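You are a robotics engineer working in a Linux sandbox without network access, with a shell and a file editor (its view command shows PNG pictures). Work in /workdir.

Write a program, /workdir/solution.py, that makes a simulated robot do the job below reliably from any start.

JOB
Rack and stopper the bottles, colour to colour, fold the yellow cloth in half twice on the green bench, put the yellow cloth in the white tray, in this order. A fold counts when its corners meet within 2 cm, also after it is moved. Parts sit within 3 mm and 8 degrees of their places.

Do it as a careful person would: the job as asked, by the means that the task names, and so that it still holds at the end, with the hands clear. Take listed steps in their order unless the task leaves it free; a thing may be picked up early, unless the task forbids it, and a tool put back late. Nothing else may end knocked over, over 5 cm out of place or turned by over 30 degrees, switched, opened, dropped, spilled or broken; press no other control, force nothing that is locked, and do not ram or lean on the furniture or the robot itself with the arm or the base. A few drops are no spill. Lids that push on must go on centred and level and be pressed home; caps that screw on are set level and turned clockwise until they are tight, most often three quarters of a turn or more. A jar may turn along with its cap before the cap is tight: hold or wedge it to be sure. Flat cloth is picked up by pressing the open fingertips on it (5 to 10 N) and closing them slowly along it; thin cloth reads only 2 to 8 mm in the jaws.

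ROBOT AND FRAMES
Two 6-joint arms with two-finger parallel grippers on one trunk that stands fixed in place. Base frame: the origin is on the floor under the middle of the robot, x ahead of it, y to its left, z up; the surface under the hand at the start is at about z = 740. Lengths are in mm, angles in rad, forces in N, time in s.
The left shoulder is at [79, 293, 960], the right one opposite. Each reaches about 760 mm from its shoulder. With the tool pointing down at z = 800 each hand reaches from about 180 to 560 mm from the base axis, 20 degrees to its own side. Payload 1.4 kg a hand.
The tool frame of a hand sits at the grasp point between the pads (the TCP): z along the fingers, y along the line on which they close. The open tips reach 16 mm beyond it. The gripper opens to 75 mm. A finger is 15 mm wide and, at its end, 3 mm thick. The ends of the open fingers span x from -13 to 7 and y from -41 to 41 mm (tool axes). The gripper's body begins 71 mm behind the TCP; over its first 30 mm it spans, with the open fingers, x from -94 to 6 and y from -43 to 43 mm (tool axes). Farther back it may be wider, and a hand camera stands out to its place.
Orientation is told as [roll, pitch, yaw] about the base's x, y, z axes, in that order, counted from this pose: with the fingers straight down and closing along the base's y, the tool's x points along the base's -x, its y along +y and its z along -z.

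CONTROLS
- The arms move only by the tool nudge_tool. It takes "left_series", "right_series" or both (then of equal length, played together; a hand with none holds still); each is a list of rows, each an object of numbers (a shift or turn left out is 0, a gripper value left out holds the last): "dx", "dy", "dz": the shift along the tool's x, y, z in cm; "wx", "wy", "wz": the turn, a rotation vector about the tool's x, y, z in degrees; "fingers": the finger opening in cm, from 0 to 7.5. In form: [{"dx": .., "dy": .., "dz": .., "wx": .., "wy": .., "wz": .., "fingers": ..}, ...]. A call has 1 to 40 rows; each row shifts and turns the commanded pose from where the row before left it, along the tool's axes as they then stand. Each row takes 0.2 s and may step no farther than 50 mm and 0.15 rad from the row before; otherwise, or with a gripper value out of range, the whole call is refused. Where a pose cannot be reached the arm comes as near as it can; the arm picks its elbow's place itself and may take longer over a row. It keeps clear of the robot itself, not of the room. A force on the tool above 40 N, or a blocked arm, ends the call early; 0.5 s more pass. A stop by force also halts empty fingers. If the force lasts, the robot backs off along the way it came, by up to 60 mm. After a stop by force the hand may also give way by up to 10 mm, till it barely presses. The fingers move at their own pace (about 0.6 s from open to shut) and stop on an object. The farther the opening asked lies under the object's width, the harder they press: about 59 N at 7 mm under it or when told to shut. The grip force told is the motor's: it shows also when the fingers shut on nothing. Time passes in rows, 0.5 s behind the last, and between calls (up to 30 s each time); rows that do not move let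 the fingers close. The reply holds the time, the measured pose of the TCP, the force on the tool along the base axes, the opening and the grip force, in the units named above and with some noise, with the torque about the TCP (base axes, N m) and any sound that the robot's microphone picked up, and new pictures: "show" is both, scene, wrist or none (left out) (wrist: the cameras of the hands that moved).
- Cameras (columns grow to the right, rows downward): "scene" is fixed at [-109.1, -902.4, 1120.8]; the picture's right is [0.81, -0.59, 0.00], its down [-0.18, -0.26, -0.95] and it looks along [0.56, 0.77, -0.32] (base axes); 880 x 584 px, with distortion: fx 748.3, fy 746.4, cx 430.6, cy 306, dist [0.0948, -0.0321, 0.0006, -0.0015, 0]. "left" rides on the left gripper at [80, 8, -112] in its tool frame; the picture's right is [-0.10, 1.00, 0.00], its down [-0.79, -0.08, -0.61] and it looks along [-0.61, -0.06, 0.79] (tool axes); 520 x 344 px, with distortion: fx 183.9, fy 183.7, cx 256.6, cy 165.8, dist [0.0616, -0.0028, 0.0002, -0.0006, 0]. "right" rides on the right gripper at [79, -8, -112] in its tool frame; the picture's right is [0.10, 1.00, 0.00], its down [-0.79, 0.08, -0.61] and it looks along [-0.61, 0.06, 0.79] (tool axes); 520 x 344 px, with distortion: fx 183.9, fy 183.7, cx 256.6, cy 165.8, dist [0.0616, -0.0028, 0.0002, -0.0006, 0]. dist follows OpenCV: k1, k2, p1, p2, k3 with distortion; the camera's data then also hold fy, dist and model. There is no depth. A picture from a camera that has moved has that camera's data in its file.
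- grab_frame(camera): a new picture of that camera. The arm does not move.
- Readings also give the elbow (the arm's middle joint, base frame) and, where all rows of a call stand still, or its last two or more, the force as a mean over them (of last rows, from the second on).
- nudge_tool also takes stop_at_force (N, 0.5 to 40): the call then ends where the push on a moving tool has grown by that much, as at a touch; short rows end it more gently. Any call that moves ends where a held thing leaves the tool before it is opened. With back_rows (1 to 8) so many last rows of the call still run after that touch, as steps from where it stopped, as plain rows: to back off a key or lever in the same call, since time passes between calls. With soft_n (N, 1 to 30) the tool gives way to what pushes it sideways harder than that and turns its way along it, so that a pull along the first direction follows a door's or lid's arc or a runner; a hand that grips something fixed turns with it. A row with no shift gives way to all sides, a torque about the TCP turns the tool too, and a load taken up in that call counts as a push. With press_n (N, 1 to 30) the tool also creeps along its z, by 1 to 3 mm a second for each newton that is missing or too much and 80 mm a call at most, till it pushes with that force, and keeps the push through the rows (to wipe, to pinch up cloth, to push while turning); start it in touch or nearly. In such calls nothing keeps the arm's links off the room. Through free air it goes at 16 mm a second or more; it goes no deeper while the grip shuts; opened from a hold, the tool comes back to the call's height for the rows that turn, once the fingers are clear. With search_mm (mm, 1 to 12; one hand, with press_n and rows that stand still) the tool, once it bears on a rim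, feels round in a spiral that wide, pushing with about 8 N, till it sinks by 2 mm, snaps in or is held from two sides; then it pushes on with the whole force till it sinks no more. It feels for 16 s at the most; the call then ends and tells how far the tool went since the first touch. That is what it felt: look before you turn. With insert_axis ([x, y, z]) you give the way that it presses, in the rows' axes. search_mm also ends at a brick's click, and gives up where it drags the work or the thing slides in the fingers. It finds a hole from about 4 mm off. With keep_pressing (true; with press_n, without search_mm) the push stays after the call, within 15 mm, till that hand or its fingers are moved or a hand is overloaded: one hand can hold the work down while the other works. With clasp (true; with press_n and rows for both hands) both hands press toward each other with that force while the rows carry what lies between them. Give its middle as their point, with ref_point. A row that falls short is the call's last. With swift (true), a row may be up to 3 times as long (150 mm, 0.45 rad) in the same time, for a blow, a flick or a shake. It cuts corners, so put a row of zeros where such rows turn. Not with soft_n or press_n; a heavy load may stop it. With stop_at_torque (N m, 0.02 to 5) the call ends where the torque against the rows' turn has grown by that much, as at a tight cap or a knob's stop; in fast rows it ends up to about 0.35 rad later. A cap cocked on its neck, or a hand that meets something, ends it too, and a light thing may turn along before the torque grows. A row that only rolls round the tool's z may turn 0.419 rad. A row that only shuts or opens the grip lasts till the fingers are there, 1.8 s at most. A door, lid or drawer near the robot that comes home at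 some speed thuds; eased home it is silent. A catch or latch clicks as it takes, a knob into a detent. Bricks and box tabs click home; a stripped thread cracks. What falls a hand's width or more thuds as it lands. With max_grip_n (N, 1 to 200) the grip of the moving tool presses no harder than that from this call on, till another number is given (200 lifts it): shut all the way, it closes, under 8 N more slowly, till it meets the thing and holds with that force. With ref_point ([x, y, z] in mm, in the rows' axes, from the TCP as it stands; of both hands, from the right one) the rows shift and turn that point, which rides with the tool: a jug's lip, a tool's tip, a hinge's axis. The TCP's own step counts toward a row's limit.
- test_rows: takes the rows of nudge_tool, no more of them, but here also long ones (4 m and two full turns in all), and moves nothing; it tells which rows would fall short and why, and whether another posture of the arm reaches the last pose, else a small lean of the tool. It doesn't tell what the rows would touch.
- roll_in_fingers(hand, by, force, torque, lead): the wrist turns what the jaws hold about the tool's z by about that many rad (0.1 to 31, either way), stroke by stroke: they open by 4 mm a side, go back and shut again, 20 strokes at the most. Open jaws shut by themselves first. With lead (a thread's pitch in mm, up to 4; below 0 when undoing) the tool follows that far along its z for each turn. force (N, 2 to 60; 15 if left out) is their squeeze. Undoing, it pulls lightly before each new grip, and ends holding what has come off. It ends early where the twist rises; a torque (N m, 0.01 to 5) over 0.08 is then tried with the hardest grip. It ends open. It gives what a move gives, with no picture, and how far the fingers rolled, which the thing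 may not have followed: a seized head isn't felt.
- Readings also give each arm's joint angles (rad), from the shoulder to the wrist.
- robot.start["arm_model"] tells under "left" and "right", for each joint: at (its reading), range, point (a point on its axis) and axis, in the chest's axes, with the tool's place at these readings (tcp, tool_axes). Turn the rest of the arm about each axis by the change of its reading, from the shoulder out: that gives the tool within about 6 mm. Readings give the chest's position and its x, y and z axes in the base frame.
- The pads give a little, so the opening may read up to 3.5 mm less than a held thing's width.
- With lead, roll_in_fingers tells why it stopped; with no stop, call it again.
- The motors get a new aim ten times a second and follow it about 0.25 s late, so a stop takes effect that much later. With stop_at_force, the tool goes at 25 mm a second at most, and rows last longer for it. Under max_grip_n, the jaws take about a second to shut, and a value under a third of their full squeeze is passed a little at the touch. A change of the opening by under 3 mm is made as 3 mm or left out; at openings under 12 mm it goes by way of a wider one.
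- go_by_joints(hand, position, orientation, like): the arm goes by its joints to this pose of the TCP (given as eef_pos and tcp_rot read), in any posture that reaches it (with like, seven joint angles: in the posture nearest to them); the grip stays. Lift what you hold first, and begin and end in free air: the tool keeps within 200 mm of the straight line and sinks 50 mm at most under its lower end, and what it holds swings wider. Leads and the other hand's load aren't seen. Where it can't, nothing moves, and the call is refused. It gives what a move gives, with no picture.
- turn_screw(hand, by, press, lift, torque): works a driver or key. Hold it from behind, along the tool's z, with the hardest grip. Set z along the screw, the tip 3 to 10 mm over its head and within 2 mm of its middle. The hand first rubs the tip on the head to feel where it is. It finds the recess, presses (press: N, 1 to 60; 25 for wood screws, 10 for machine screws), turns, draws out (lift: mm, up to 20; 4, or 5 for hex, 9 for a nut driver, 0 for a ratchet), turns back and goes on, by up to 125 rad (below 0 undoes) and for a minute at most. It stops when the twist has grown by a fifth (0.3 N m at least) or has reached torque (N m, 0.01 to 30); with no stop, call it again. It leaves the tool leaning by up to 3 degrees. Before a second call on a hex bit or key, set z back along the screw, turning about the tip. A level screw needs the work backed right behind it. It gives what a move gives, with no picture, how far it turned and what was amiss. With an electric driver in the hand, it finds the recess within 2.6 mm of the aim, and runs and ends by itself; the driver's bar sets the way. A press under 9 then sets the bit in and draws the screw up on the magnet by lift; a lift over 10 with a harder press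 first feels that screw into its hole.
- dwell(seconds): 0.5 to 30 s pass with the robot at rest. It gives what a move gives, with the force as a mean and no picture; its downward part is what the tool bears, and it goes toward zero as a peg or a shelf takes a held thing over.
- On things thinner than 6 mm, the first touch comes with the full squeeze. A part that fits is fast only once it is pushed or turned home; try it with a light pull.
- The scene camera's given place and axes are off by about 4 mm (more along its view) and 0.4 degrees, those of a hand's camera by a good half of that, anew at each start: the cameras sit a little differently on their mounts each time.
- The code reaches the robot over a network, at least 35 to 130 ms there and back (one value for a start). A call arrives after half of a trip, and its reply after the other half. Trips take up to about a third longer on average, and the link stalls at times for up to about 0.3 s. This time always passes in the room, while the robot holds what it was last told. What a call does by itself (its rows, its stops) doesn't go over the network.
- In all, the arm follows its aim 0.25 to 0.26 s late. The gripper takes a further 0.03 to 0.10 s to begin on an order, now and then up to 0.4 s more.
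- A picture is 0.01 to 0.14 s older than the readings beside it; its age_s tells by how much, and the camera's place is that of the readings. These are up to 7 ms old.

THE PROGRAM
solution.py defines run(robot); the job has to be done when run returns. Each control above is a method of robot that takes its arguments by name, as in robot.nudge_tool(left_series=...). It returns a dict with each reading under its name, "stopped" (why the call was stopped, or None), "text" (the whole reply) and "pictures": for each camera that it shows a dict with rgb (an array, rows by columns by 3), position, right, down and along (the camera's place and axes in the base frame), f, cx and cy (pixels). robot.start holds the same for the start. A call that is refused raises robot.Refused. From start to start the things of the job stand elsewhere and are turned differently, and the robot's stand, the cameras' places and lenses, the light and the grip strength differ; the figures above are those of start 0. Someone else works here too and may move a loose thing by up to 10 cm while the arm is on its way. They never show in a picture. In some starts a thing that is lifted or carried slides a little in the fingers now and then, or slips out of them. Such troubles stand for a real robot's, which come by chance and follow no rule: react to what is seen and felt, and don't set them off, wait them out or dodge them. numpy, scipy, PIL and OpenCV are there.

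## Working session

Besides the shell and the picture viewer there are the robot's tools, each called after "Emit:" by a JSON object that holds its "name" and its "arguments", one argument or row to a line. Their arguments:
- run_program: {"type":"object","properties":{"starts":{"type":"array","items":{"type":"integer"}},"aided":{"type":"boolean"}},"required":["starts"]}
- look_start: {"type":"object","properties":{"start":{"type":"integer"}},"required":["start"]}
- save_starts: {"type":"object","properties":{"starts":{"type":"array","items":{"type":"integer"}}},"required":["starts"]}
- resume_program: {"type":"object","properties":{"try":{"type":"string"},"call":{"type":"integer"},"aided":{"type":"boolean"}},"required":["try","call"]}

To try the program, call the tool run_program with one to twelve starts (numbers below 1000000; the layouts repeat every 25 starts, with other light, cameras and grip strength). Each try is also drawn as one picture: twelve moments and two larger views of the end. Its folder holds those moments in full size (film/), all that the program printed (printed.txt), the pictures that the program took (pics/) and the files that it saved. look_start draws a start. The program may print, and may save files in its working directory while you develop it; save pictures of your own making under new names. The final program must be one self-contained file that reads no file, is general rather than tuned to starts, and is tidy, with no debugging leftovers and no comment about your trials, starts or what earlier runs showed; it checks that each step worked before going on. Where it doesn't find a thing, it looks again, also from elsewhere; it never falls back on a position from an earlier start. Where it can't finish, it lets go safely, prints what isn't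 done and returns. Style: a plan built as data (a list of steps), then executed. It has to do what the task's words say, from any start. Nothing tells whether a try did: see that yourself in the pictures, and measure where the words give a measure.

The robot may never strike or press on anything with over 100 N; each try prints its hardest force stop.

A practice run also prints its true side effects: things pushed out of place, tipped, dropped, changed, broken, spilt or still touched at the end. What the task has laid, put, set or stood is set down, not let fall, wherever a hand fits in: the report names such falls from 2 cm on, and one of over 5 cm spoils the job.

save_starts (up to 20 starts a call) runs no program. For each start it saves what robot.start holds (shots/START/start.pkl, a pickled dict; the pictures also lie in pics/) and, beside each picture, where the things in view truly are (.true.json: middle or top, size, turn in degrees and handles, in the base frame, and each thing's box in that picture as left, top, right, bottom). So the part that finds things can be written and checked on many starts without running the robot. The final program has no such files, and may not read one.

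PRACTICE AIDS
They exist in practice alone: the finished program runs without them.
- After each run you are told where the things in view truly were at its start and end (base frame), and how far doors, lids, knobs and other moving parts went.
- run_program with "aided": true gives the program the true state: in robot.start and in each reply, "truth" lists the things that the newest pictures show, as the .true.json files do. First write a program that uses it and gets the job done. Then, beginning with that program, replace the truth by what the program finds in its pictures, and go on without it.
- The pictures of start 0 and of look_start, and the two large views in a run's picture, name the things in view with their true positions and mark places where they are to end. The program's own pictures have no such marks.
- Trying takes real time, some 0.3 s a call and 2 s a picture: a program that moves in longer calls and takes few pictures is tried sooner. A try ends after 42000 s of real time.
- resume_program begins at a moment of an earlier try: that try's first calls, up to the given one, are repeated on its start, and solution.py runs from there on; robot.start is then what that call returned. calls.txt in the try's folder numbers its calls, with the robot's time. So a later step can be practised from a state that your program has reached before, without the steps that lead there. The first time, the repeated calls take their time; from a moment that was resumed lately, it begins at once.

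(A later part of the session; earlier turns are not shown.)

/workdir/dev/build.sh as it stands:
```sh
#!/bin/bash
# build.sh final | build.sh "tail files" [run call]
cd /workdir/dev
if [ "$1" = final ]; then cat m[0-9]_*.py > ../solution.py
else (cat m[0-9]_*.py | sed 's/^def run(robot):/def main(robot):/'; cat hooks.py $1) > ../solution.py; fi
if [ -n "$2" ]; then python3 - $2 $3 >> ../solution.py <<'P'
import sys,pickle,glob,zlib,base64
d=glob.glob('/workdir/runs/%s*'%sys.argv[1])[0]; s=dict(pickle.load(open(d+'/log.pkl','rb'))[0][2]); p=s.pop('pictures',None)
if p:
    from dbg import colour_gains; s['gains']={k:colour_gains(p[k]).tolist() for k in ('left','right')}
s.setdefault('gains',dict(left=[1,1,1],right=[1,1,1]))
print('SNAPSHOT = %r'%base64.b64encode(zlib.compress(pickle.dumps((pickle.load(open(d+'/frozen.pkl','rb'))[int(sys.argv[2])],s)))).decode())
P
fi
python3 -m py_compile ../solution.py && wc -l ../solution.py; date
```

```bash
cd /workdir/dev; cat m4_*.py m5_*.py
```

```text
# ---------------------------------------------------------------- moving and looking

class Cell:
    """The robot with its two arms and what it knows of the bench."""

    def __init__(self, robot):
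        self.robot = robot
        self.arms = {side: Arm(side, robot.start) for side in SIDES}
        self.left, self.right = self.arms["left"], self.arms["right"]
        self.world = World(self.arms, robot.start["pictures"])
        self.reply = robot.start

    def send(self, rows, **options):
        """Play the rows of each arm to their end."""
        try:
            self.reply = self.robot.nudge_tool(**{arm.side + "_series": series for arm, series in rows.items()},
                                               **options)
        except self.robot.Refused as refusal:
            for arm in rows:
                arm.command = arm.accepted
            raise Trouble(f"a move was refused ({refusal})") from refusal
        for arm in self.arms.values():
            arm.take(self.reply)
        astray = any(np.linalg.norm(gap(arm.read, arm.command)[:3]) > 60 + 3 * arm.push for arm in rows)
        failure = self.reply["stopped"] or (astray or "out of reach" in self.reply["text"]) and "a move fell short"
        for arm in rows:
            if failure:
                arm.command, arm.lead, arm.adrift = arm.read, np.zeros(6), True
                arm.push = arm.push_wanted = 0.0
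            arm.accepted = arm.command
        if failure:
            raise Trouble(failure)

    def glide(self, paths, fingers=None, free=True, **options):
        """Lead the tools along paths of equal length, one pose to a row."""
        plans = {arm: arm.plan(path) for arm, path in paths.items()}
        starts = {arm: arm.q for arm in paths}
        count = len(next(iter(paths.values())))
        for first in range(0, count, 40):
            rows = {}
            for arm, (postures, leads) in plans.items():
                rows[arm] = arm.rows_to(postures[first:first + 40], leads[first:first + 40])
                arm.lead = leads[first + len(rows[arm]) - 1]
                if fingers is not None:
                    rows[arm][0]["fingers"] = fingers / 10
            self.send(rows, **options)
        for arm, (postures, _) in plans.items():
            if free:
                arm.learn(postures[-1] - (postures[-4] if count > 3 else starts[arm]))

    def move_both(self, goals, step=30.0, rows=None, **options):
        rows = rows or max(len(line(arm.pose, goal, step)) for arm, goal in goals.items())
        self.glide({arm: line(arm.pose, goal, rows=rows) for arm, goal in goals.items()}, **options)

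    def park(self, *arms):
        """Lift these hands and take them to their own sides, out of the way."""
        for arm in arms:
            self.rise(arm, BENCH + 170)
        self.move_both({arm: pose([arm.base[0] + 250, 1.05 * arm.base[1], BENCH + 200], aim(15, 0)) for arm in arms},
                       step=40, fingers=75)

    def move(self, arm, *goals, step=30.0, **options):
        path = [arm.pose]
        for goal in goals:
            path += line(path[-1], goal, step)
        self.glide({arm: path[1:]}, **options)

    def land(self, arm, goal, lift=18.0):
        """Come down on a pose by the same way every time, so that the joints trail alike."""
        aside = 5 * np.cross(UP, unit((goal[:3, 3] - arm.base) * [1, 1, 0]))
        self.move(arm, shifted(goal, UP * lift + aside), shifted(goal, UP * lift * 0.6), goal, step=9, free=False)
        self.steady(arm)

    def steady(self, arm):
        """Take the strain off the joints, so that they do not creep on."""
        arm.lead = arm.lag.mean(0)
        self.send({arm: arm.rows_to([arm.q], [arm.lead])})

    def grip(self, arms, opening, rows=2, **options):
        self.send({arm: [{"fingers": opening / 10}] + [{}] * rows for arm in arms}, **options)

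    def look(self, arm, kinds=("ring", "bottle", "stopper")):
        return self.look_both([arm], kinds)[0]

    def look_both(self, arms, kinds):
        self.send({arm: [{}] for arm in arms}, show="wrist")
        return [self.world.observe(arm, self.reply["pictures"][arm.side], kinds) for arm in arms]

    def push(self, arms, force):
        """Press down with this force from where the tools are."""
        for arm in arms:
            arm.push_wanted = force
        count = 3 + int(max(abs(force - arm.push) for arm in arms) / 4)
        self.send({arm: arm.rows_to([arm.q] * count, [arm.lead] * count) for arm in arms})

    def trace(self, stations, step=10.0, **options):
        """Lead the tools at an even pace through stations, each a pose for every arm."""
        paths = {arm: [arm.pose] for arm in stations[0]}
        for station in stations:
            ways = {arm: gap(paths[arm][-1], goal) for arm, goal in station.items()}
            length = max(max(np.linalg.norm(way[:3]), 200 * np.linalg.norm(way[3:])) for way in ways.values())
            shares = np.linspace(0, 1, max(2, int(np.ceil(length / step))) + 1)[1:]
            for arm, way in ways.items():
                paths[arm] += [shifted(paths[arm][-1], share * way[:3], share * way[3:]) for share in shares]
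        self.glide({arm: path[1:] for arm, path in paths.items()}, **options)

    def rise(self, arm, height, **options):
        """Go up to this height of the tool, if it is lower; at full reach, draw back on the way."""
        goal = shifted(arm.pose, UP * (height - arm.pose[2, 3]))
        if arm.pose[2, 3] < height - 3:
            outward = unit((goal[:3, 3] - arm.base) * [1, 1, 0])
            for _ in range(8):
                if arm.room(goal) < 10:
                    goal = shifted(goal, -5 * outward, 0.06 * np.cross(outward, UP))
            self.move(arm, goal, **options)


# ---------------------------------------------------------------- bottles and stoppers

CAMERA_PLACE, CAMERA_RADIUS = np.array([80.0, 0.0, -112.0]), 24.0
PAD = np.array([0.0, 0.0, 9.0])
SEATS = {"bottle": "ring", "stopper": "bottle"}


class Handling(NamedTuple):
    """How a kind of part is held, carried and seated; heights are those over its foot, or of its foot."""
    grasp_height: float
    width: float
    squeeze: float
    carry_height: float
    depth: float
    pushes: tuple


HANDLING = {"bottle": Handling(29.0, 2 * BOTTLE_RADIUS, 30, BENCH + 64, RING_TOP - RING_FLOOR, (5,)),
            "stopper": Handling(25.0, 2 * HEAD_RADIUS, 55, BENCH + 112, HEAD_LOW, (20, 28))}


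def survey(cell, wanted):
    """Look over the bench from one place after another until the wanted things are found."""
    arm = cell.left
    stations = [(400, 260), (460, 200), (460, 340), (390, 400), (390, 120), (470, 130), (330, 200), (430, 30)]
    cell.rise(arm, BENCH + 170)
    for thing in wanted:
        thing.sightings = 0
    for _ in range(2):
        for x, y in stations:
            cell.move(arm, pose([x, y, BENCH + 185], aim(22, arm.heading_to([x, y]))), fingers=None if arm.load else 75)
            cell.look(arm)
            if all(thing.sightings >= 2 for thing in wanted):
                return
        missing = [thing for thing in wanted if not thing.sightings]
        if not missing:
            return
        for thing in missing:
            thing.known = False
    raise Trouble("cannot find the " + ", ".join(thing.name for thing in missing))


def parts(world):
    return [thing for thing in world.things.values() if thing.kind != "tray"]


def find_parts(cell):
    cell.park(cell.left, cell.right)
    survey(cell, parts(cell.world))


def clearance(world, tool, width, spared):
    """How far the camera, its stalk and the fingers stay from the standing things."""
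    balls = [(CAMERA_PLACE, CAMERA_RADIUS), ((45, 0, -112), 12), ((10, 0, -100), 12)]
    for side in (-1, 1):
        balls += [((0, side * (width / 2 + 2), 10), 6), ((-8, side * (width / 2 + 4), -12), 12),
                  ((-8, side * (width / 2 + 10), -42), 15), ((-35, side * (width / 2 + 5), -45), 15)]
    centres, radii = apply(tool, [ball[0] for ball in balls]), np.array([ball[1] for ball in balls])
    least = 100.0
    for thing in world.things.values():
        if thing.known and not thing.held and thing not in spared:
            for radius, top in thing.SOLIDS[thing.kind]:
                across = np.linalg.norm((centres - thing.foot)[:, :2], axis=1) - radius
                above = centres[:, 2] - thing.foot[2] - top
                least = min(least, np.min(np.hypot(np.maximum(across, 0), np.maximum(above, 0)) - radii))
    return least


def best_hold(cell, arm, thing, opening):
    """Tool axes to take a standing thing: in reach, clear of the rest, and steep."""
    spot, choices = thing.foot + UP * HANDLING[thing.kind].grasp_height, []
    for swing in (0, -15, 15, -30, 30, -45, 45, -60, 60):
        for tilt in range(5, 50, 5):
            axes = aim(tilt, arm.heading_to(spot) + swing)
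            tool = pose(spot - axes @ PAD, axes)
            free = clearance(cell.world, tool, opening, [thing, thing.seat])
            choices.append((tilt + 0.2 * abs(swing) + 3 * max(0, 14 - free), tool))
    for _, tool in sorted(choices, key=lambda choice: choice[0]):
        if min(arm.room(tool), arm.room(shifted(tool, UP * 75))) > 12:
            return tool[:3, :3]
    raise Trouble(f"the {thing.name} is out of reach")


def home_in(cell, arm, goal_for, point, tolerance, landings=10):
    """Land on a goal and look, aiming off by the last miss each time; yields whenever the point is close."""
    aimed, misses = shifted(goal_for(), UP * 2), 0
    for landing in range(landings):
        posture = arm.joints_for(aimed)[0]
        cell.land(arm, aimed)
        cell.look(arm)
        miss = apply(goal_for(), point) - apply(arm.pose, point)
        offset = apply(arm.truly(posture), point) + (0.6 if landing else 0.8) * miss - apply(goal_for(), point)
        if np.linalg.norm(miss * [1, 1, 0.4]) < tolerance * (1 + 0.12 * misses):
            misses = 0
            yield
        else:
            misses += 1
        aimed = shifted(goal_for(), offset)


def fits(arm, thing):
    """Whether the fingers' opening is that of a good hold on the thing."""
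    return -4 < arm.width - HANDLING[thing.kind].width < 0.8


def take(cell, thing):
    """Take a standing bottle or stopper between the pads."""
    arm, handling = cell.left, HANDLING[thing.kind]
    opening, hover = handling.width + 22, max(BENCH + 140, thing.foot[2] + 90)

    def grasp(rise=0.0):
        return pose(thing.foot + UP * (handling.grasp_height + rise) - axes @ PAD, axes)

    for _ in range(5):
        axes, aimed = best_hold(cell, arm, thing, opening), thing.foot
        cell.rise(arm, hover)
        back = unit(axes[:, 0] * [1, 1, 0]) * 25
        cell.move(arm, shifted(grasp(), back + UP * (hover - grasp()[2, 3])), fingers=opening)
        cell.look(arm)
        if not thing.seen:
            survey(cell, [thing])
        elif np.linalg.norm(thing.foot - aimed) < 8:
            aimed = thing.foot
            cell.move(arm, grasp(55 if thing.kind == "bottle" else 35), step=20)
            cell.look(arm)
            if thing.seen and np.linalg.norm(thing.foot - aimed) < 4:
                break
    else:
        raise Trouble(f"cannot get over the {thing.name}")

    def goal():
        if np.linalg.norm(thing.foot - aimed) > 9:
            raise Trouble(f"the {thing.name} has moved")
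        return grasp()

    for _ in home_in(cell, arm, goal, PAD, 1.7):
        if thing.seen:
            break
    else:
        raise Trouble(f"cannot set the fingers round the {thing.name}")
    cell.grip([arm], 0, rows=5, max_grip_n=handling.squeeze)
    if not fits(arm, thing):
        raise Trouble(f"the fingers read {arm.width:.0f} mm on the {thing.name}")
    frame = inverse(arm.pose) @ thing.frame
    frame[1, 3] -= apply(frame, UP * handling.grasp_height)[1]
    arm.load, thing.held = Load(thing, frame), True
    cell.look(arm)


def upright_at(arm, foot, heading):
    """The tool's pose that puts the held thing upright with its foot here."""
    if not fits(arm, arm.load.thing):
        raise Trouble(f"the {arm.load.thing.name} slipped")
    axis = arm.load.frame[:3, 2]
    axes = aim(np.degrees(np.arctan2(-axis[0], -axis[2])), heading)
    axes = turn(np.cross(axes @ axis, UP)) @ axes
    return pose(foot - axes @ arm.load.frame[:3, 3], axes)


def held_foot(arm):
    return apply(arm.pose, arm.load.frame[:3, 3])


def mouth_of(seat):
    return seat.foot + UP * (RING_TOP if seat.kind == "ring" else BOTTLE_TOP)


def carry_to(cell, seat):
    """Lift the held thing and bring it over its seat, wherever that has got to."""
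    arm = cell.left
    height = HANDLING[arm.load.thing.kind].carry_height
    cell.move(arm, shifted(arm.pose, UP * 16), step=6)
    cell.rise(arm, arm.pose[2, 3] + height - held_foot(arm)[2], step=20)
    for _ in range(4):
        aimed = np.r_[seat.foot[:2], height]
        over = upright_at(arm, aimed, arm.heading_to(aimed))
        side = np.clip((held_foot(arm) - aimed) * [1, 0, 0], -55, 55)
        cell.move(arm, shifted(over, side), over, step=22)
        cell.look(arm)
        if not (seat.seen or seat.seat and seat.seat.seen):
            survey(cell, [seat])
        elif np.linalg.norm((seat.foot - aimed)[:2]) < 10:
            return
    raise Trouble(f"cannot get over the {seat.name}")


def lower_into(cell, seat):
    """Line the held thing up by sight and lower it; where it meets the rim, feel farther or nearer."""
    arm, load = cell.left, cell.left.load
    heading, offsets = arm.heading_to(seat.foot), [0, 0, 1.5, -1.5, 0, 3, -3, 4.5, -4.5]

    def goal():
        return upright_at(arm, mouth_of(seat) + np.r_[offsets[0] * toward(heading), 3], heading)

    def sunk():
        return mouth_of(seat)[2] - held_foot(arm)[2]

    for _ in home_in(cell, arm, goal, load.frame[:3, 3], 0.9, 26):
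        cell.move(arm, shifted(arm.pose, UP * (sunk() - 11)), step=3, free=False)
        if load.thing.kind == "stopper":
            cell.push([arm], 11)
        cell.look(arm)
        if sunk() > 3 and fits(arm, load.thing):
            return
        # The camera tells distance poorly; the rim's height tells it better.
        sight = unit(apply(load.frame, UP * load.thing.LEVEL[load.thing.kind]) - CAMERA_PLACE)
        load.frame[:3, 3] += sight * np.clip(0.7 * sunk() / min(arm.pose[2, :3] @ sight, -0.4), -2.5, 2.5)
        cell.push([arm], 0)
        cell.move(arm, shifted(arm.pose, UP * 8), step=4)
        offsets.append(offsets.pop(0))
    raise Trouble(f"the {load.thing.name} does not go in")


def release(cell, foot, height_spread):
    """Open the fingers and draw them clear of the thing, which now stands here."""
    arm, thing = cell.left, cell.left.load.thing
    if arm.push:
        cell.push([arm], 0)
    cell.steady(arm)
    cell.grip([arm], HANDLING[thing.kind].width + 16, rows=3)
    arm.load, thing.held = None, False
    cell.world.put(thing, foot, 1.0, height_spread)
    cell.move(arm, shifted(arm.pose, UP * 10), step=5)
    cell.look(arm)
    cell.rise(arm, BENCH + 150, step=20)


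def press_home(cell, seat, extra=0):
    """Push the held thing to the bottom of its seat and let it go."""
    arm, thing = cell.left, cell.left.load.thing
    handling = HANDLING[thing.kind]
    home = mouth_of(seat) - UP * handling.depth
    if thing.kind == "bottle":
        cell.move(arm, shifted(arm.pose, UP * (home[2] - 3 - held_foot(arm)[2])), step=4, free=False)
    for force in handling.pushes:
        cell.push([arm], force + extra)
    short = max(held_foot(arm)[2] - home[2], 0)
    if thing.kind == "bottle" and short > 6:
        raise Trouble(f"the {thing.name} sticks in its ring")
    thing.seat, seat.guest = seat, thing
    release(cell, home + UP * (thing.kind == "stopper") * short, 2.0 if thing.kind == "stopper" else 0.3)


def standing_out(thing):
    """How far a seated thing stands over the bottom of its seat."""
    return thing.foot[2] - mouth_of(thing.seat)[2] + HANDLING[thing.kind].depth


def fit(cell, name):
    """Put a bottle in the ring, or a stopper in the bottle, of its colour."""
    thing = cell.world[name]
    seat = cell.world[f"{thing.colour} {SEATS[thing.kind]}"]
    if not (thing.known and seat.known):
        survey(cell, [thing, seat])
    if thing.seat is None:
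        take(cell, thing)
        carry_to(cell, seat)
        lower_into(cell, seat)
        press_home(cell, seat)
    if thing.kind == "stopper" and standing_out(thing) > 2.2:
        take(cell, thing)
        press_home(cell, seat, extra=3)


def check_fit(cell, name):
    """The thing must be seen standing in its seat."""
    arm, thing = cell.left, cell.world[name]
    if thing.seat is None:
        raise Trouble(f"the {thing.name} is not in its place yet")
    for back, aside in ((0, 0), (20, -25), (0, 25)):
        if not thing.seen:
            spot = np.r_[thing.foot[:2] + [-back, aside], BENCH + 160]
            cell.move(arm, pose(spot, aim(15, arm.heading_to(spot))), fingers=75)
            cell.look(arm)
    if not thing.seen or np.linalg.norm((thing.foot - thing.seat.foot)[:2]) > 6:
        cell.world.unseat(thing)
        raise Trouble(f"the {thing.name} is not in its place")
    if standing_out(thing) > 4:
        raise Trouble(f"the {thing.name} is not pressed home")


def set_down(cell):
    """Stand the held thing on the bench in front of the rack."""
    arm, world = cell.left, cell.world
    height = max(held_foot(arm)[2], HANDLING[arm.load.thing.kind].carry_height)
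    spot = np.r_[world["blue ring"].foot[:2] - [90, 0], BENCH]
    heading = arm.heading_to(spot)
    cell.rise(arm, arm.pose[2, 3] + height - held_foot(arm)[2], step=12)
    cell.move(arm, upright_at(arm, np.r_[spot[:2], height], heading), upright_at(arm, spot + UP * 12, heading), step=20)
    cell.move(arm, upright_at(arm, spot - UP * 4, heading), step=4, free=False)
    release(cell, np.r_[held_foot(arm)[:2], BENCH], 0.3)
```

```bash
cd /workdir/dev; cat m6_*.py m7_*.py
```

```text
# ---------------------------------------------------------------- the cloth

TIP = np.array([5.0, 0.0, 16.0])
SINGLE_PINCH, DOUBLE_PINCH, SCOOP_OPENING = 42.0, 54.0, 36.0
TWO_LAYERS = 2.6
SIDE_INSET, HEM_INSET = 20.0, 39.0
PINCH_TILT, HANG_TILT, HANG_YAW, HANG_ROLL, SCOOP_TILT, SCOOP_ROLL = 10, 25, 13, 12, 15, 48
EVERYTHING = ("ring", "bottle", "stopper", "tray", "corner")


def tip_at(point, height, tilt, heading, roll=0.0, tip=TIP):
    """The tool's pose with its fingertips over a point, this high over the bench."""
    axes = aim(tilt, heading, roll)
    return pose(np.r_[point[:2], BENCH + height] - axes @ tip, axes)


def tip_of(arm):
    return apply(arm.pose, TIP)


def least_tilt(arm, poses_for):
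    """The steepest lean of the fingers at which the arm reaches all the poses."""
    for tilt in range(10, 45, 5):
        if all(arm.room(goal) > 14 for goal in poses_for(tilt)):
            return tilt
    raise Trouble(f"the cloth is out of the {arm.side} arm's reach")


def cloth_size(world):
    """The cloth's depth away from the robot and its width."""
    near_right, far_right, far_left, near_left = world.cloth
    return np.linalg.norm([far_right + far_left - near_right - near_left,
                           near_left + far_left - near_right - far_right], axis=1) / 2


def cloth_heading(world):
    near_right, far_right, far_left, near_left = world.cloth
    return bearing(near_left + far_left - near_right - far_right) - 90


def find_tray(cell):
    """Find the white tray and look at it from several sides, which also tells how the right arm is off."""
    arm, tray = cell.right, cell.world["white tray"]
    cell.rise(arm, BENCH + 170)
    for y in (-380, -260, -480, -140):
        cell.move(arm, pose([400, y, BENCH + 210], aim(12, 0)), fingers=75)
        tray.known = False
        cell.look(arm, ["corner"])
        cell.look(arm, ["tray"])
        if tray.seen:
            break
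    else:
        raise Trouble("cannot find the white tray")
    for back, left, height, tilt, heading in ((110, -50, 150, 5, 40), (50, 70, 170, 20, -40), (120, 100, 190, 15, 15)):
        goal = pose(tray.foot + [-back, left, height], aim(tilt, heading))
        if arm.room(goal) > 8:
            cell.move(arm, goal)
            cell.look(arm, ["tray", "corner"])


def find_cloth(cell, arm, looks=1, corners=4):
    """Look at the cloth from one place after another until so many corners, the right ones first, were seen."""
    world, wanted = cell.world, cell.world.corners[:corners]
    for corner in world.corners:
        corner.sightings = 0
    cell.rise(arm, BENCH + 170)
    for ahead, aside in ((20, 0.3), (-10, 0), (50, 0.15), (-40, 0.45), (80, 0), (20, -0.15), (-70, 0.2), (20, 0.6)):
        x, y = world.cloth_edge
        spot = np.array([max(x + ahead, 255), y + aside * (arm.base[1] - y), BENCH + 190])
        goal = pose(spot, aim(20, 0, -np.clip((arm.base[1] - spot[1]) / 25, -15, 15)))
        if arm.room(goal) > 8:
            cell.move(arm, goal, fingers=12)
            rim = cell.look(arm, EVERYTHING).cloth_rim()[0]
            if len(rim):
                world.cloth_rim = rim[:, :2]
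                world.cloth_edge = rim[:, 0].min(), (rim[:, 1].min() + rim[:, 1].max()) / 2
            if all(corner.sightings >= looks for corner in wanted):
                return
    if not all(corner.sightings for corner in wanted):
        raise Trouble("cannot find the corners of the cloth")


def find_cloth_and_tray(cell):
    world = cell.world
    world.forget_cloth()
    world.cloth_edge = world.cloth_edge or tuple(world["blue ring"].foot[:2] - [70, 320])
    cell.park(cell.right)
    find_cloth(cell, cell.left)
    cell.park(cell.left)
    find_tray(cell)
    cell.park(cell.right)


def cloth_is(world, shares, tolerance):
    """Whether the cloth's depth and width are these shares of what they were when it lay open."""
    return np.all(np.abs(cloth_size(world) - world.flat_size * shares) < tolerance)


def check_flat(cell):
    """The cloth must lie open, as a rectangle."""
    world = cell.world
    if not (world.cloth_known and world["white tray"].sightings > 1):
        raise Trouble("the cloth or the tray was not found")
    near_right, far_right, far_left, near_left = world.cloth
    world.flat_size = cloth_size(world)
    if np.linalg.norm(near_right + far_left - far_right - near_left) > 25 or world.flat_size.min() < 150:
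        raise Trouble("the cloth does not lie open")


def check_halved(cell):
    find_cloth(cell, cell.right)
    if not cloth_is(cell.world, (0.5, 1), (14, 25)):
        raise Trouble("the cloth does not lie folded in half")


def check_quartered(cell):
    """The cloth must reach as far along the second crease, and away from it, as a quarter does."""
    world = cell.world
    find_cloth(cell, cell.right, looks=2, corners=2)
    heading = bearing(world.cloth[1] - world.cloth[0])
    size = np.array([np.linalg.norm(world.cloth[1] - world.cloth[0]),
                     np.percentile((world.cloth_rim - world.cloth[0]) @ toward(heading + 90), 85)])
    if np.any(np.abs(size - world.flat_size / 2) > 35):
        raise Trouble("the cloth does not lie folded in four")


def check_in_tray(cell):
    """All that is seen of the cloth must lie within the tray's rim."""
    arm, tray = cell.right, cell.world["white tray"]
    cell.rise(arm, BENCH + 170)
    spot = tray.foot + [-90, 20, 190]
    cell.move(arm, pose(spot, aim(15, 0)), fingers=12)
    rim = cell.look(arm, ["tray"]).cloth_rim(BENCH + TRAY_FLOOR + 5)[0]
    inside = np.all(np.abs(apply(inverse(tray.frame), rim)[:, :2]) < TRAY_HALF, axis=1)
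    if len(rim) < 100 or inside.mean() < 0.98:
        raise Trouble("the cloth does not lie within the tray")


def press_on(cell, spots, tilts, opening, force):
    """Set the open fingertips on the cloth and press; spots() tells each hand's point and heading."""
    world, arms = cell.world, list(tilts)
    drift = {arm: np.zeros(2) for arm in arms}

    def goals(height, roll=0):
        return {arm: tip_at(point - drift[arm], height, tilts[arm], heading, -roll * np.sin(np.radians(heading)))
                for arm, (point, heading) in spots().items() if arm in arms}

    for height, roll in ((130, 15), (70, 5), (30, 0)):
        cell.move_both(goals(height, roll), fingers=opening)
        cell.look_both(arms, EVERYTHING)
        if not world.cloth_known:
            raise Trouble("the cloth has moved")
    for attempt in range(8):
        cell.move_both(goals(10), step=10)
        cell.move_both(goals(1), step=4, free=False)
        cell.push(arms, force)
        for arm in arms:
            world.touch(arm, TIP, BENCH + 1.5, 1.5)
        cell.look_both(arms, ["corner"])
        misses = {arm: tip_of(arm)[:2] - point for arm, (point, _) in spots().items()}
        arms = [arm for arm in arms if abs(misses[arm] @ arm.pose[:2, 1]) > 1.8 + 0.2 * attempt
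                or np.linalg.norm(misses[arm]) > 7]
        if not arms:
            return cell.push(list(tilts), force)
        for arm in arms:
            drift[arm] += 0.6 * misses[arm]
        cell.push(arms, 0)
        cell.move_both({arm: shifted(arm.pose, UP * 25) for arm in arms}, step=10)
    raise Trouble("cannot set the fingers on the middle of the cloth")


def shut_on_cloth(cell, arms):
    """Shut the fingers; they must end with cloth between them."""
    for _ in range(3):
        with suppress(Trouble):
            cell.grip(arms, 0, rows=3, max_grip_n=200)
            break
    if not all(1.2 < arm.width < 9 for arm in arms):
        raise Trouble("the fingers did not get hold of the cloth")


def expect_cloth(cell, shares, tolerance):
    """Look for the cloth if it was handled since; it must lie as the step needs it."""
    if not cell.world.cloth_known:
        find_cloth(cell, cell.right)
    if not cloth_is(cell.world, shares, tolerance):
        raise Trouble("the cloth lies rumpled")


def fold_lengthwise(cell):
    """With both hands, lift the cloth by its middle line and lay it down with the crease toward the robot."""
    world, left, right = cell.world, cell.left, cell.right

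    def spots():
        near_right, far_right, far_left, near_left = world.cloth
        heading = cloth_heading(world)
        inward = SIDE_INSET * toward(heading + 90)
        return {left: ((near_left + far_left) / 2 - inward, heading - 90),
                right: ((near_right + far_right) / 2 + inward, heading + 90)}

    def course(arm, point, heading, tilt):
        side = 1 if arm is left else -1
        y = world.cloth[:, 1].mean() + side * span / 2
        return [tip_at(point, 30, tilt, heading), tip_at(point, 100, tilt, heading, 12 * side)] + [
            tip_at((x, y), height, tilt, -90 * side, roll * side) for x, height, roll in
            ((505, 160, 20), (505, 160, 20), (490, 132, 20), (440, 122, 20), (380, 90, 15), (290, 10, 0))]

    expect_cloth(cell, (1, 1), (45, 25))
    cell.park(left, right)
    span = cloth_size(world)[1] - 2 * SIDE_INSET
    tilts = {arm: least_tilt(arm, lambda tilt: course(arm, *spot, tilt)) for arm, spot in spots().items()}
    press_on(cell, spots, tilts, SINGLE_PINCH, 6)
    headings = {arm: heading for arm, (_, heading) in spots().items()}
    span = np.linalg.norm(tip_of(left) - tip_of(right))
    courses = {arm: course(arm, tip_of(arm), headings[arm], tilts[arm]) for arm in tilts}
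    world.forget_cloth()
    shut_on_cloth(cell, tilts)
    cell.push(tilts, 0)
    for station in zip(*courses.values()):
        cell.trace([dict(zip(courses, station))])
    cell.grip(tilts, 24)
    world.forget_cloth((5, 3, 3, 5))
    world.cloth_edge = tuple((tip_of(left) + tip_of(right))[:2] / 2)
    cell.move_both({arm: shifted(arm.pose, UP * 100) for arm in tilts}, step=12)
    cell.look_both(tilts, ["corner"])
    cell.park(left, right)


def fold_across(cell):
    """With the right hand, lift the doubled cloth by its middle and lay it down with the crease to the right."""
    world, arm = cell.world, cell.right

    def spots():
        heading = cloth_heading(world)
        return {arm: (world.cloth[1:3].mean(0) - HEM_INSET * toward(heading) + 2 * toward(heading + 90), heading)}

    cell.move(cell.left, pose([230, 480, BENCH + 200], aim(10, 30)))
    expect_cloth(cell, (0.5, 1), (20, 60))
    press_on(cell, spots, {arm: PINCH_TILT}, DOUBLE_PINCH, 7)
    raise_ridge(cell, arm)
    lay_across(cell, arm)


def raise_ridge(cell, arm):
    """Draw both layers up into a ridge; the fingers then only rest on the bench."""
    with suppress(Trouble):
        cell.grip([arm], 24, rows=1, max_grip_n=200)
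    cell.push([arm], 1)


def lay_across(cell, arm):
    world, heading = cell.world, cloth_heading(cell.world)
    world.forget_cloth((5, 3, 3, 5))
    shut_on_cloth(cell, [arm])
    if arm.width < TWO_LAYERS:
        with suppress(Trouble):
            cell.grip([arm], SINGLE_PINCH)
        raise Trouble("the fingers got hold of the upper layer only")
    cell.push([arm], 0)
    point = tip_of(arm)[:2]

    def hanging(left, height, yaw=-HANG_YAW):
        """The hand leans as the cloth wants to hang, so that no pleat forms, and rolls no more than it must."""
        poses = [tip_at(point + [0, left], height, HANG_TILT, yaw, roll) for roll in range(HANG_ROLL, 45, 3)]
        return next((goal for goal in poses if arm.room(goal) > 15), poses[-1])

    lift = [tip_at(point, 30, PINCH_TILT, heading), tip_at(point + [0, 20], 120, HANG_TILT, heading, 10),
            hanging(70, 198), hanging(160, 198), hanging(155, 188)]
    # The hanging ends skim the bench, the stiff first crease last, until they all trail; then the hand comes down.
    lay = [hanging(70, 160), hanging(-45, 118, HANG_YAW), tip_at(point - [0, 140], 12, PINCH_TILT, 4, 32)]
    for stations in (lift, lay):
        cell.trace([{arm: station} for station in stations], step=9)
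    cell.grip([arm], 24)
    world.forget_cloth((12, 9, 5, 7))
    world.cloth_edge = tuple(tip_of(arm)[:2] + [-75, 80])
    cell.rise(arm, BENCH + 125, step=12)


def scoop(cell, arm, foot, heading):
    """Slide the lower finger under the raised crease and shut the upper one on it."""
    def lower_tip(width):
        return TIP - [0, width / 2 + 3, 0]

    def at(back, height, width=SCOOP_OPENING):
        return tip_at(foot - back * toward(heading + 90), height, SCOOP_TILT, heading, SCOOP_ROLL, lower_tip(width))

    cell.move(arm, at(24, 50), fingers=SCOOP_OPENING)
    cell.move(arm, at(24, 8), step=10)
    cell.move(arm, at(24, 0), step=4, free=False)
    cell.push([arm], 3)
    cell.world.touch(arm, lower_tip(SCOOP_OPENING), BENCH, 0.5)
    cell.push([arm], 0)
    cell.move(arm, at(24, 8), step=4)
    cell.move(arm, at(17, 4), at(0, 2.7), step=4, free=False)
    widths = [*np.linspace(SCOOP_OPENING, 12, 8)[1:], 6, 0]
    postures, leads = arm.plan([at(0, 4 - 2 * width / SCOOP_OPENING, width) for width in widths for _ in range(2)])
    rows, arm.lead = arm.rows_to(postures, leads), leads[-1]
    for row, width in zip(rows[::2], widths):
        row["fingers"] = width / 10
    cell.world.forget_cloth((12, 9, 5, 7))
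    with suppress(Trouble):
        cell.send({arm: rows}, max_grip_n=200)
    shut_on_cloth(cell, [arm])


def lay_in_tray(cell):
    """Take the folded cloth by its crease and draw it over the rim into the tray."""
    world, arm, tray = cell.world, cell.right, cell.world["white tray"]
    if not all(corner.known for corner in world.corners[:2]):
        check_quartered(cell)
    near_right, far_right = world.cloth[:2]
    heading = bearing(far_right - near_right)
    foot = (near_right + far_right) / 2 + 8 * toward(heading + 90)
    along = (np.degrees(tray.place[3]) + 45) % 90 - 45

    def station(ahead, left, height, roll):
        point = tray.foot[:2] + ahead * toward(along) + left * toward(along + 90)
        tilt = least_tilt(arm, lambda tilt: [tip_at(point, height, tilt, along, roll)])
        return tip_at(point, height, max(tilt, SCOOP_TILT), along, roll)

    # The cloth never hangs free, which would let its inner layers sag; it trails into line with the tray.
    course = [tip_at(foot, 30, SCOOP_TILT, heading, SCOOP_ROLL), station(-30, 175, 52, 42), station(15, 135, 72, 35),
              station(15, -10, 58, 30), station(5, -75, 22, 25)]
    scoop(cell, arm, foot, heading)
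    for goal in course:
        cell.trace([{arm: goal}], step=10)
    cell.grip([arm], 26)
    world.forget_cloth((13, 13, 8, 8))
    cell.rise(arm, BENCH + 100, step=12)


# ---------------------------------------------------------------- the job

class Step(NamedTuple):
    name: str
    act: Callable
    check: Callable
    about: tuple = ()
    tries: int = 4


def check_parts_found(cell):
    if not all(thing.known for thing in parts(cell.world)):
        raise Trouble("not all parts were found")


PLAN = [
    Step("find the rack, the bottles and the stoppers", find_parts, check_parts_found, tries=2),
    *[Step(f"rack the {colour} bottle", fit, check_fit, (f"{colour} bottle",), 6) for colour in COLOURS],
    *[Step(f"stopper the {colour} bottle", fit, check_fit, (f"{colour} stopper",), 6) for colour in COLOURS],
    Step("find the cloth and the tray", find_cloth_and_tray, check_flat, tries=2),
    Step("fold the cloth in half", fold_lengthwise, check_halved),
    Step("fold the cloth in half again", fold_across, check_quartered),
    Step("put the cloth in the white tray", lay_in_tray, check_in_tray),
]


def let_go(cell):
    """Set down what the fingers hold, open them and lift the hands clear."""
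    for arm in cell.arms.values():
        if arm.push:
            cell.push([arm], 0)
    arm = cell.left
    if arm.load and fits(arm, arm.load.thing):
        set_down(cell)
    if arm.load:
        thing, fallen = arm.load.thing, np.r_[held_foot(arm)[:2], BENCH + TRAY_FLOOR]
        arm.load, thing.held = None, False
        cell.world.unseat(thing)
        cell.world.put(thing, fallen, 15, 2.0)
    for arm in cell.arms.values():
        if arm.pose[2, 3] < BENCH + 165:
            cell.grip([arm], min(arm.width + 22, 75))
            cell.rise(arm, BENCH + 170, step=15)


def attempt(cell, action, step):
    """Run a step's action or its check; after trouble, say so and let go. True if there was none."""
    try:
        action(cell, *step.about)
        return True
    except Trouble as trouble:
        print(f"Trying to {step.name}: {trouble}.")
    for _ in range(3):
        with suppress(Trouble):
            let_go(cell)
            break
    return False


def carry_out(cell, step):
    """Do a step until its check finds it done; True if it is."""
    for _ in range(step.tries):
        attempt(cell, step.act, step)
        if attempt(cell, step.check, step):
            return True
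    return False


def run(robot):
    cell, left_to_do = Cell(robot), list(PLAN)
    while left_to_do and carry_out(cell, left_to_do[0]):
        left_to_do.pop(0)
    with suppress(Trouble):
        cell.park(cell.left, cell.right)
    print("Not done: " + "; ".join(step.name for step in left_to_do) + "." if left_to_do else "The job is done.")
```

```bash
cd /workdir/dev; cat hooks.py; ./build.sh ""
```

```text
# ---- development only
import pickle, time, copy, sys, traceback, json
np.set_printoptions(suppress=True, linewidth=220, precision=1)
LOG = []; T0 = time.time()
def _caller():
    f = sys._getframe(2); names = []
    while f and len(names) < 5:
        n = f.f_code.co_name
        if n not in ('send', 'glide', '_send', '<listcomp>', 'run', 'main', '_observe') and not n.startswith('_'): names.append('%s:%d' % (n, f.f_lineno) if names else n)
        if n == 'run': break
        f = f.f_back
    return '<'.join(names[:3])
PAR = globals().get('PAR', {}); TRUE = {}; VERBOSE = [True]
def truth_list(r):
    t = r.get('truth') or []
    if isinstance(t, dict): t = [x for v in t.values() for x in (v if isinstance(v, list) else [v])]
    return [x for x in t if isinstance(x, dict) and 'name' in x]
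def true_corners():
    t = TRUE['cloth']; return np.array(t['own_corners'], float)
def spread():
    if 'cloth' not in TRUE: return ''
    C = true_corners(); return 'at %s rel %s FAR %.0f' % (C[3].astype(int), str((C - C[3])[:3].astype(int).tolist()).replace(' ', ''), max(np.linalg.norm(a - b) for a in C for b in C))
def rel(arm, thing=None):
    thing = thing or (arm.load and arm.load.thing)
    if not thing or 'bottle rack' not in TRUE: return ''
    t = TRUE.get(thing.colour + (' density bottle' if thing.kind == 'bottle' else ' stopper'))
    if t is None: return ''
    if thing.kind == 'bottle':
        r = TRUE['bottle rack']; a = np.radians(r['yaw'] + 90); k = ['black', 'blue', 'red'].index(thing.colour) - 1
        to = np.array(r['centre']) + turn([0, 0, a]) @ [5, 72 * k, 13]
    else: to = np.array(TRUE[thing.colour + ' density bottle']['centre']) + [0, 0, 39]
    return 'TRUE %s tilt %s' % (to - np.r_[t['centre'][:2], t['foot_top_z'][0]], t.get('tilt'))
def snap(cell, *arms):
    cell.send({arm: [{}] for arm in arms}, show='both'); freeze(cell)
_send0 = Cell.send
NCALL = [0]
def _send(self, rows, **o):
    NCALL[0] += 1
    failed = None
    try: _send0(self, rows, **o)
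    except Trouble as t: failed = t; print('TROUBLE', str(t)[:150])
    r = self.reply
    s = '#%d %.0fs %s' % (NCALL[0], r['time'], _caller())
    for a in rows:
        z = a.pose[:3, 2]
        s += ' %s%s t%.0f w%.1f F%s' % (a.side[0].upper(), a.pose[:3, 3], np.degrees(np.arccos(-z[2])), a.width, a.force.round())
        if a.load: s += ' foot%s' % held_foot(a)
    if r['stopped']: s += ' STOPPED ' + str(r['stopped'])
    extra = [l for l in r['text'].split('\n') if not l.startswith(('left_', 'right_', 'time', 'chest', 'left joints', 'right joints'))]
    print(s, ' | '.join(extra)[:300])
    for t in truth_list(r):
        old = TRUE.get(t['name']); TRUE[t['name']] = t
        if old and 'centre' in t and t['name'] != 'yellow cloth' and not any(a.load and a.load.thing.name == t['name'].replace('density ', '') for a in self.arms.values()):
            if np.linalg.norm(np.subtract(t['centre'], old['centre'])) > 2.5: print('   MOVED', t['name'], old['centre'], t['centre'], t.get('yaw'), t.get('tilt'))
    for t in truth_list(r):
        if t['name'] == 'yellow cloth':
            TRUE['cloth'] = t
            key = 'own_corners'
            line_ = '   CLOTH %s %s' % (np.array(t[key]).round().astype(int).tolist(), {k: v for k, v in t.items() if k not in (key, 'name', 'box', 'boxes', 'seen in')} if VERBOSE[0] else '')
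            if line_ != TRUE.get('last'): print(line_[:600])
            TRUE['last'] = line_; VERBOSE[0] = False; break
    LOG.append(('send', NCALL[0], {k: v for k, v in r.items() if k != 'pictures'}, {a.side: (a.pose, a.command) for a in self.arms.values()}, r.get('pictures', {}) if o.get('show') == 'both' else {}))
    freeze(self)
    if failed: raise failed
Cell.send = _send
_observe0 = World.observe
def _all(o): return dict(o.things, **{c.name: c for c in o.corners})
def _plain(o):
    return dict(extra=(o.cloth_edge, o.flat_size, o.cloth_rim), state=o.state.copy(), cover=o.cover.copy(), mounted=[a.side for a in o.mounted], last={a.side: v for a, v in o.last.items()},
        things={n: {k: (v.name if isinstance(v, Thing) else copy.deepcopy(v)) for k, v in vars(t).items() if k != 'place'} for n, t in _all(o).items()},
        arms={s: dict(q=a.q, read=a.read, width=a.width, load=a.load and (a.load.thing.name, a.load.frame.copy(), a.load.cover.copy())) for s, a in o.arms.items()})
def _observe(self, arm, picture, *a, **k):
    LOG.append(('look', NCALL[0], arm.side, picture, _plain(self), a))
    before = arm.pose; v = _observe0(self, arm, picture, *a, **k); g = gap(before, arm.pose)
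    print('   seen', ''.join('X' if t.seen else '.' for t in self.things.values()), ' '.join(('%s%s' % ('*' * c.seen, (c.foot - [0, 0, BENCH]).round().astype(int))) if c.known else '-' for c in self.corners) if a and 'corner' in a[0] else '', 'corr', g[:3], np.degrees(g[3:]),
          ('load %s%s %s ax %s' % (arm.load.seen, ' SLID' * arm.load.slid, arm.load.frame[:3, 3], np.degrees((arm.pose @ arm.load.frame)[:2, 2]))) if arm.load else '')
    return v
World.observe = _observe
FROZEN = {}
def freeze(cell):
    d = _plain(cell.world)
    d['armvars'] = {s: copy.deepcopy({k: v for k, v in vars(a).items() if k not in ('error', 'load')}) for s, a in cell.arms.items()}
    d['true'] = dict(TRUE); d['n'] = NCALL[0]
    FROZEN[NCALL[0]] = d
def thaw(robot):
    import base64, zlib
    p, start = pickle.loads(zlib.decompress(base64.b64decode(SNAPSHOT)))
    class R0: pass
    g = start.pop("gains"); start["pictures"] = g; f = colour_gains; globals()["colour_gains"] = lambda p: np.array(p)
    r0 = R0(); r0.start = start; cell = Cell(r0); globals()["colour_gains"] = f; cell.robot = robot; cell.reply = robot.start; W = cell.world; arms = cell.arms
    W.cloth_edge, W.flat_size, W.cloth_rim = (*p['extra'], None)[:3]
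    W.state[:] = p['state']; W.cover = p['cover'].copy(); W.mounted = {arms[s] for s in p['mounted']}; W.last = {arms[s]: v for s, v in p['last'].items()}
    for n, d in p['things'].items():
        for k, v in d.items(): setattr(_all(W)[n], k, W[v] if k in ('seat', 'guest') and v else v)
    for s, a in arms.items():
        vars(a).update(p['armvars'][s]); d = p['arms'][s]
        if d['load']: a.load = Load(W[d['load'][0]], d['load'][1].copy()); a.load.cover = d['load'][2].copy()
    TRUE.update(p['true']); NCALL[0] = p['n']; start['gains'] = start.pop('pictures'); LOG[0] = ('start', 0, start)
    return cell
for _name in ('glide', 'grip', 'look_both'):
    def _wrap(f):
        def _g(self, *a, **k):
            freeze(self); r = f(self, *a, **k); freeze(self); return r
        return _g
    setattr(Cell, _name, _wrap(getattr(Cell, _name)))
def _after(name, say):
    f = globals()[name]
    def _g(cell, *a, **k):
        try: return f(cell, *a, **k)
        finally:
            try: say(cell, *a)
            except Exception as e: print('hook', name, repr(e)[:60])
    globals()[name] = _g
    PLAN[:] = [s._replace(check=_g) if s.check is f else s for s in PLAN]
_after('check_halved', lambda c: print('RESULT half', cloth_size(c.world), cloth_heading(c.world), spread()))
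_after('check_quartered', lambda c: print('RESULT quarter', [0], bearing(c.world.cloth[1] - c.world.cloth[0]), spread()))
_after('check_in_tray', lambda c: print('RESULT end', spread()))
_after('scoop', lambda c, *a: print('RESULT scoop', c.right.width, spread()))
_after('check_fit', lambda c, n: print('RESULT released', n, c.world[n].seen, c.world[n].foot - c.world[n].seat.foot, rel(c.left, c.world[n])))
_ridge0 = raise_ridge
def raise_ridge(cell, arm):
    if 'cloth' in TRUE: TRUE['flat'] = true_corners(); print('RESULT inset', (TRUE['flat'][:, :2] - tip_of(arm)[:2]).round().tolist())
    z = tip_of(arm); _ridge0(cell, arm)
    if 'cloth' in TRUE: print('RESULT stage', arm.width, tip_of(arm) - z, (true_corners() - TRUE['flat'])[:, :2].round().astype(int).tolist())
_shut0 = shut_on_cloth
def shut_on_cloth(cell, arms):
    second = sys._getframe(1).f_code.co_name == 'lay_across' and 'cloth' in TRUE
    if second: t0 = TRUE.get('flat', true_corners())
    _shut0(cell, arms)
    if second: print('RESULT pinch 2 [[0]]', cell.right.width, 10, 'true', (true_corners() - t0)[:, :2].round().astype(int).tolist())
    else: print('RESULT shut', [a.width for a in arms])
_carry0 = carry_out
def carry_out(cell, step):
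    print('=====', step.name); return _carry0(cell, step)
def go_on(cell, first, last=None):
    for step in PLAN[first:last]:
        if not carry_out(cell, step): print('FAILED'); return
def run(robot):
    LOG.append(('start', 0, robot.start))
    try: main(robot)
    except Exception: traceback.print_exc(file=sys.stdout)
    finally:
        pickle.dump(LOG, open('log.pkl', 'wb')); pickle.dump(FROZEN, open('frozen.pkl', 'wb')); print('real time %.0f' % (time.time() - T0))
        print('\n' * 3000)
1872 ../solution.py
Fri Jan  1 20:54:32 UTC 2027
```

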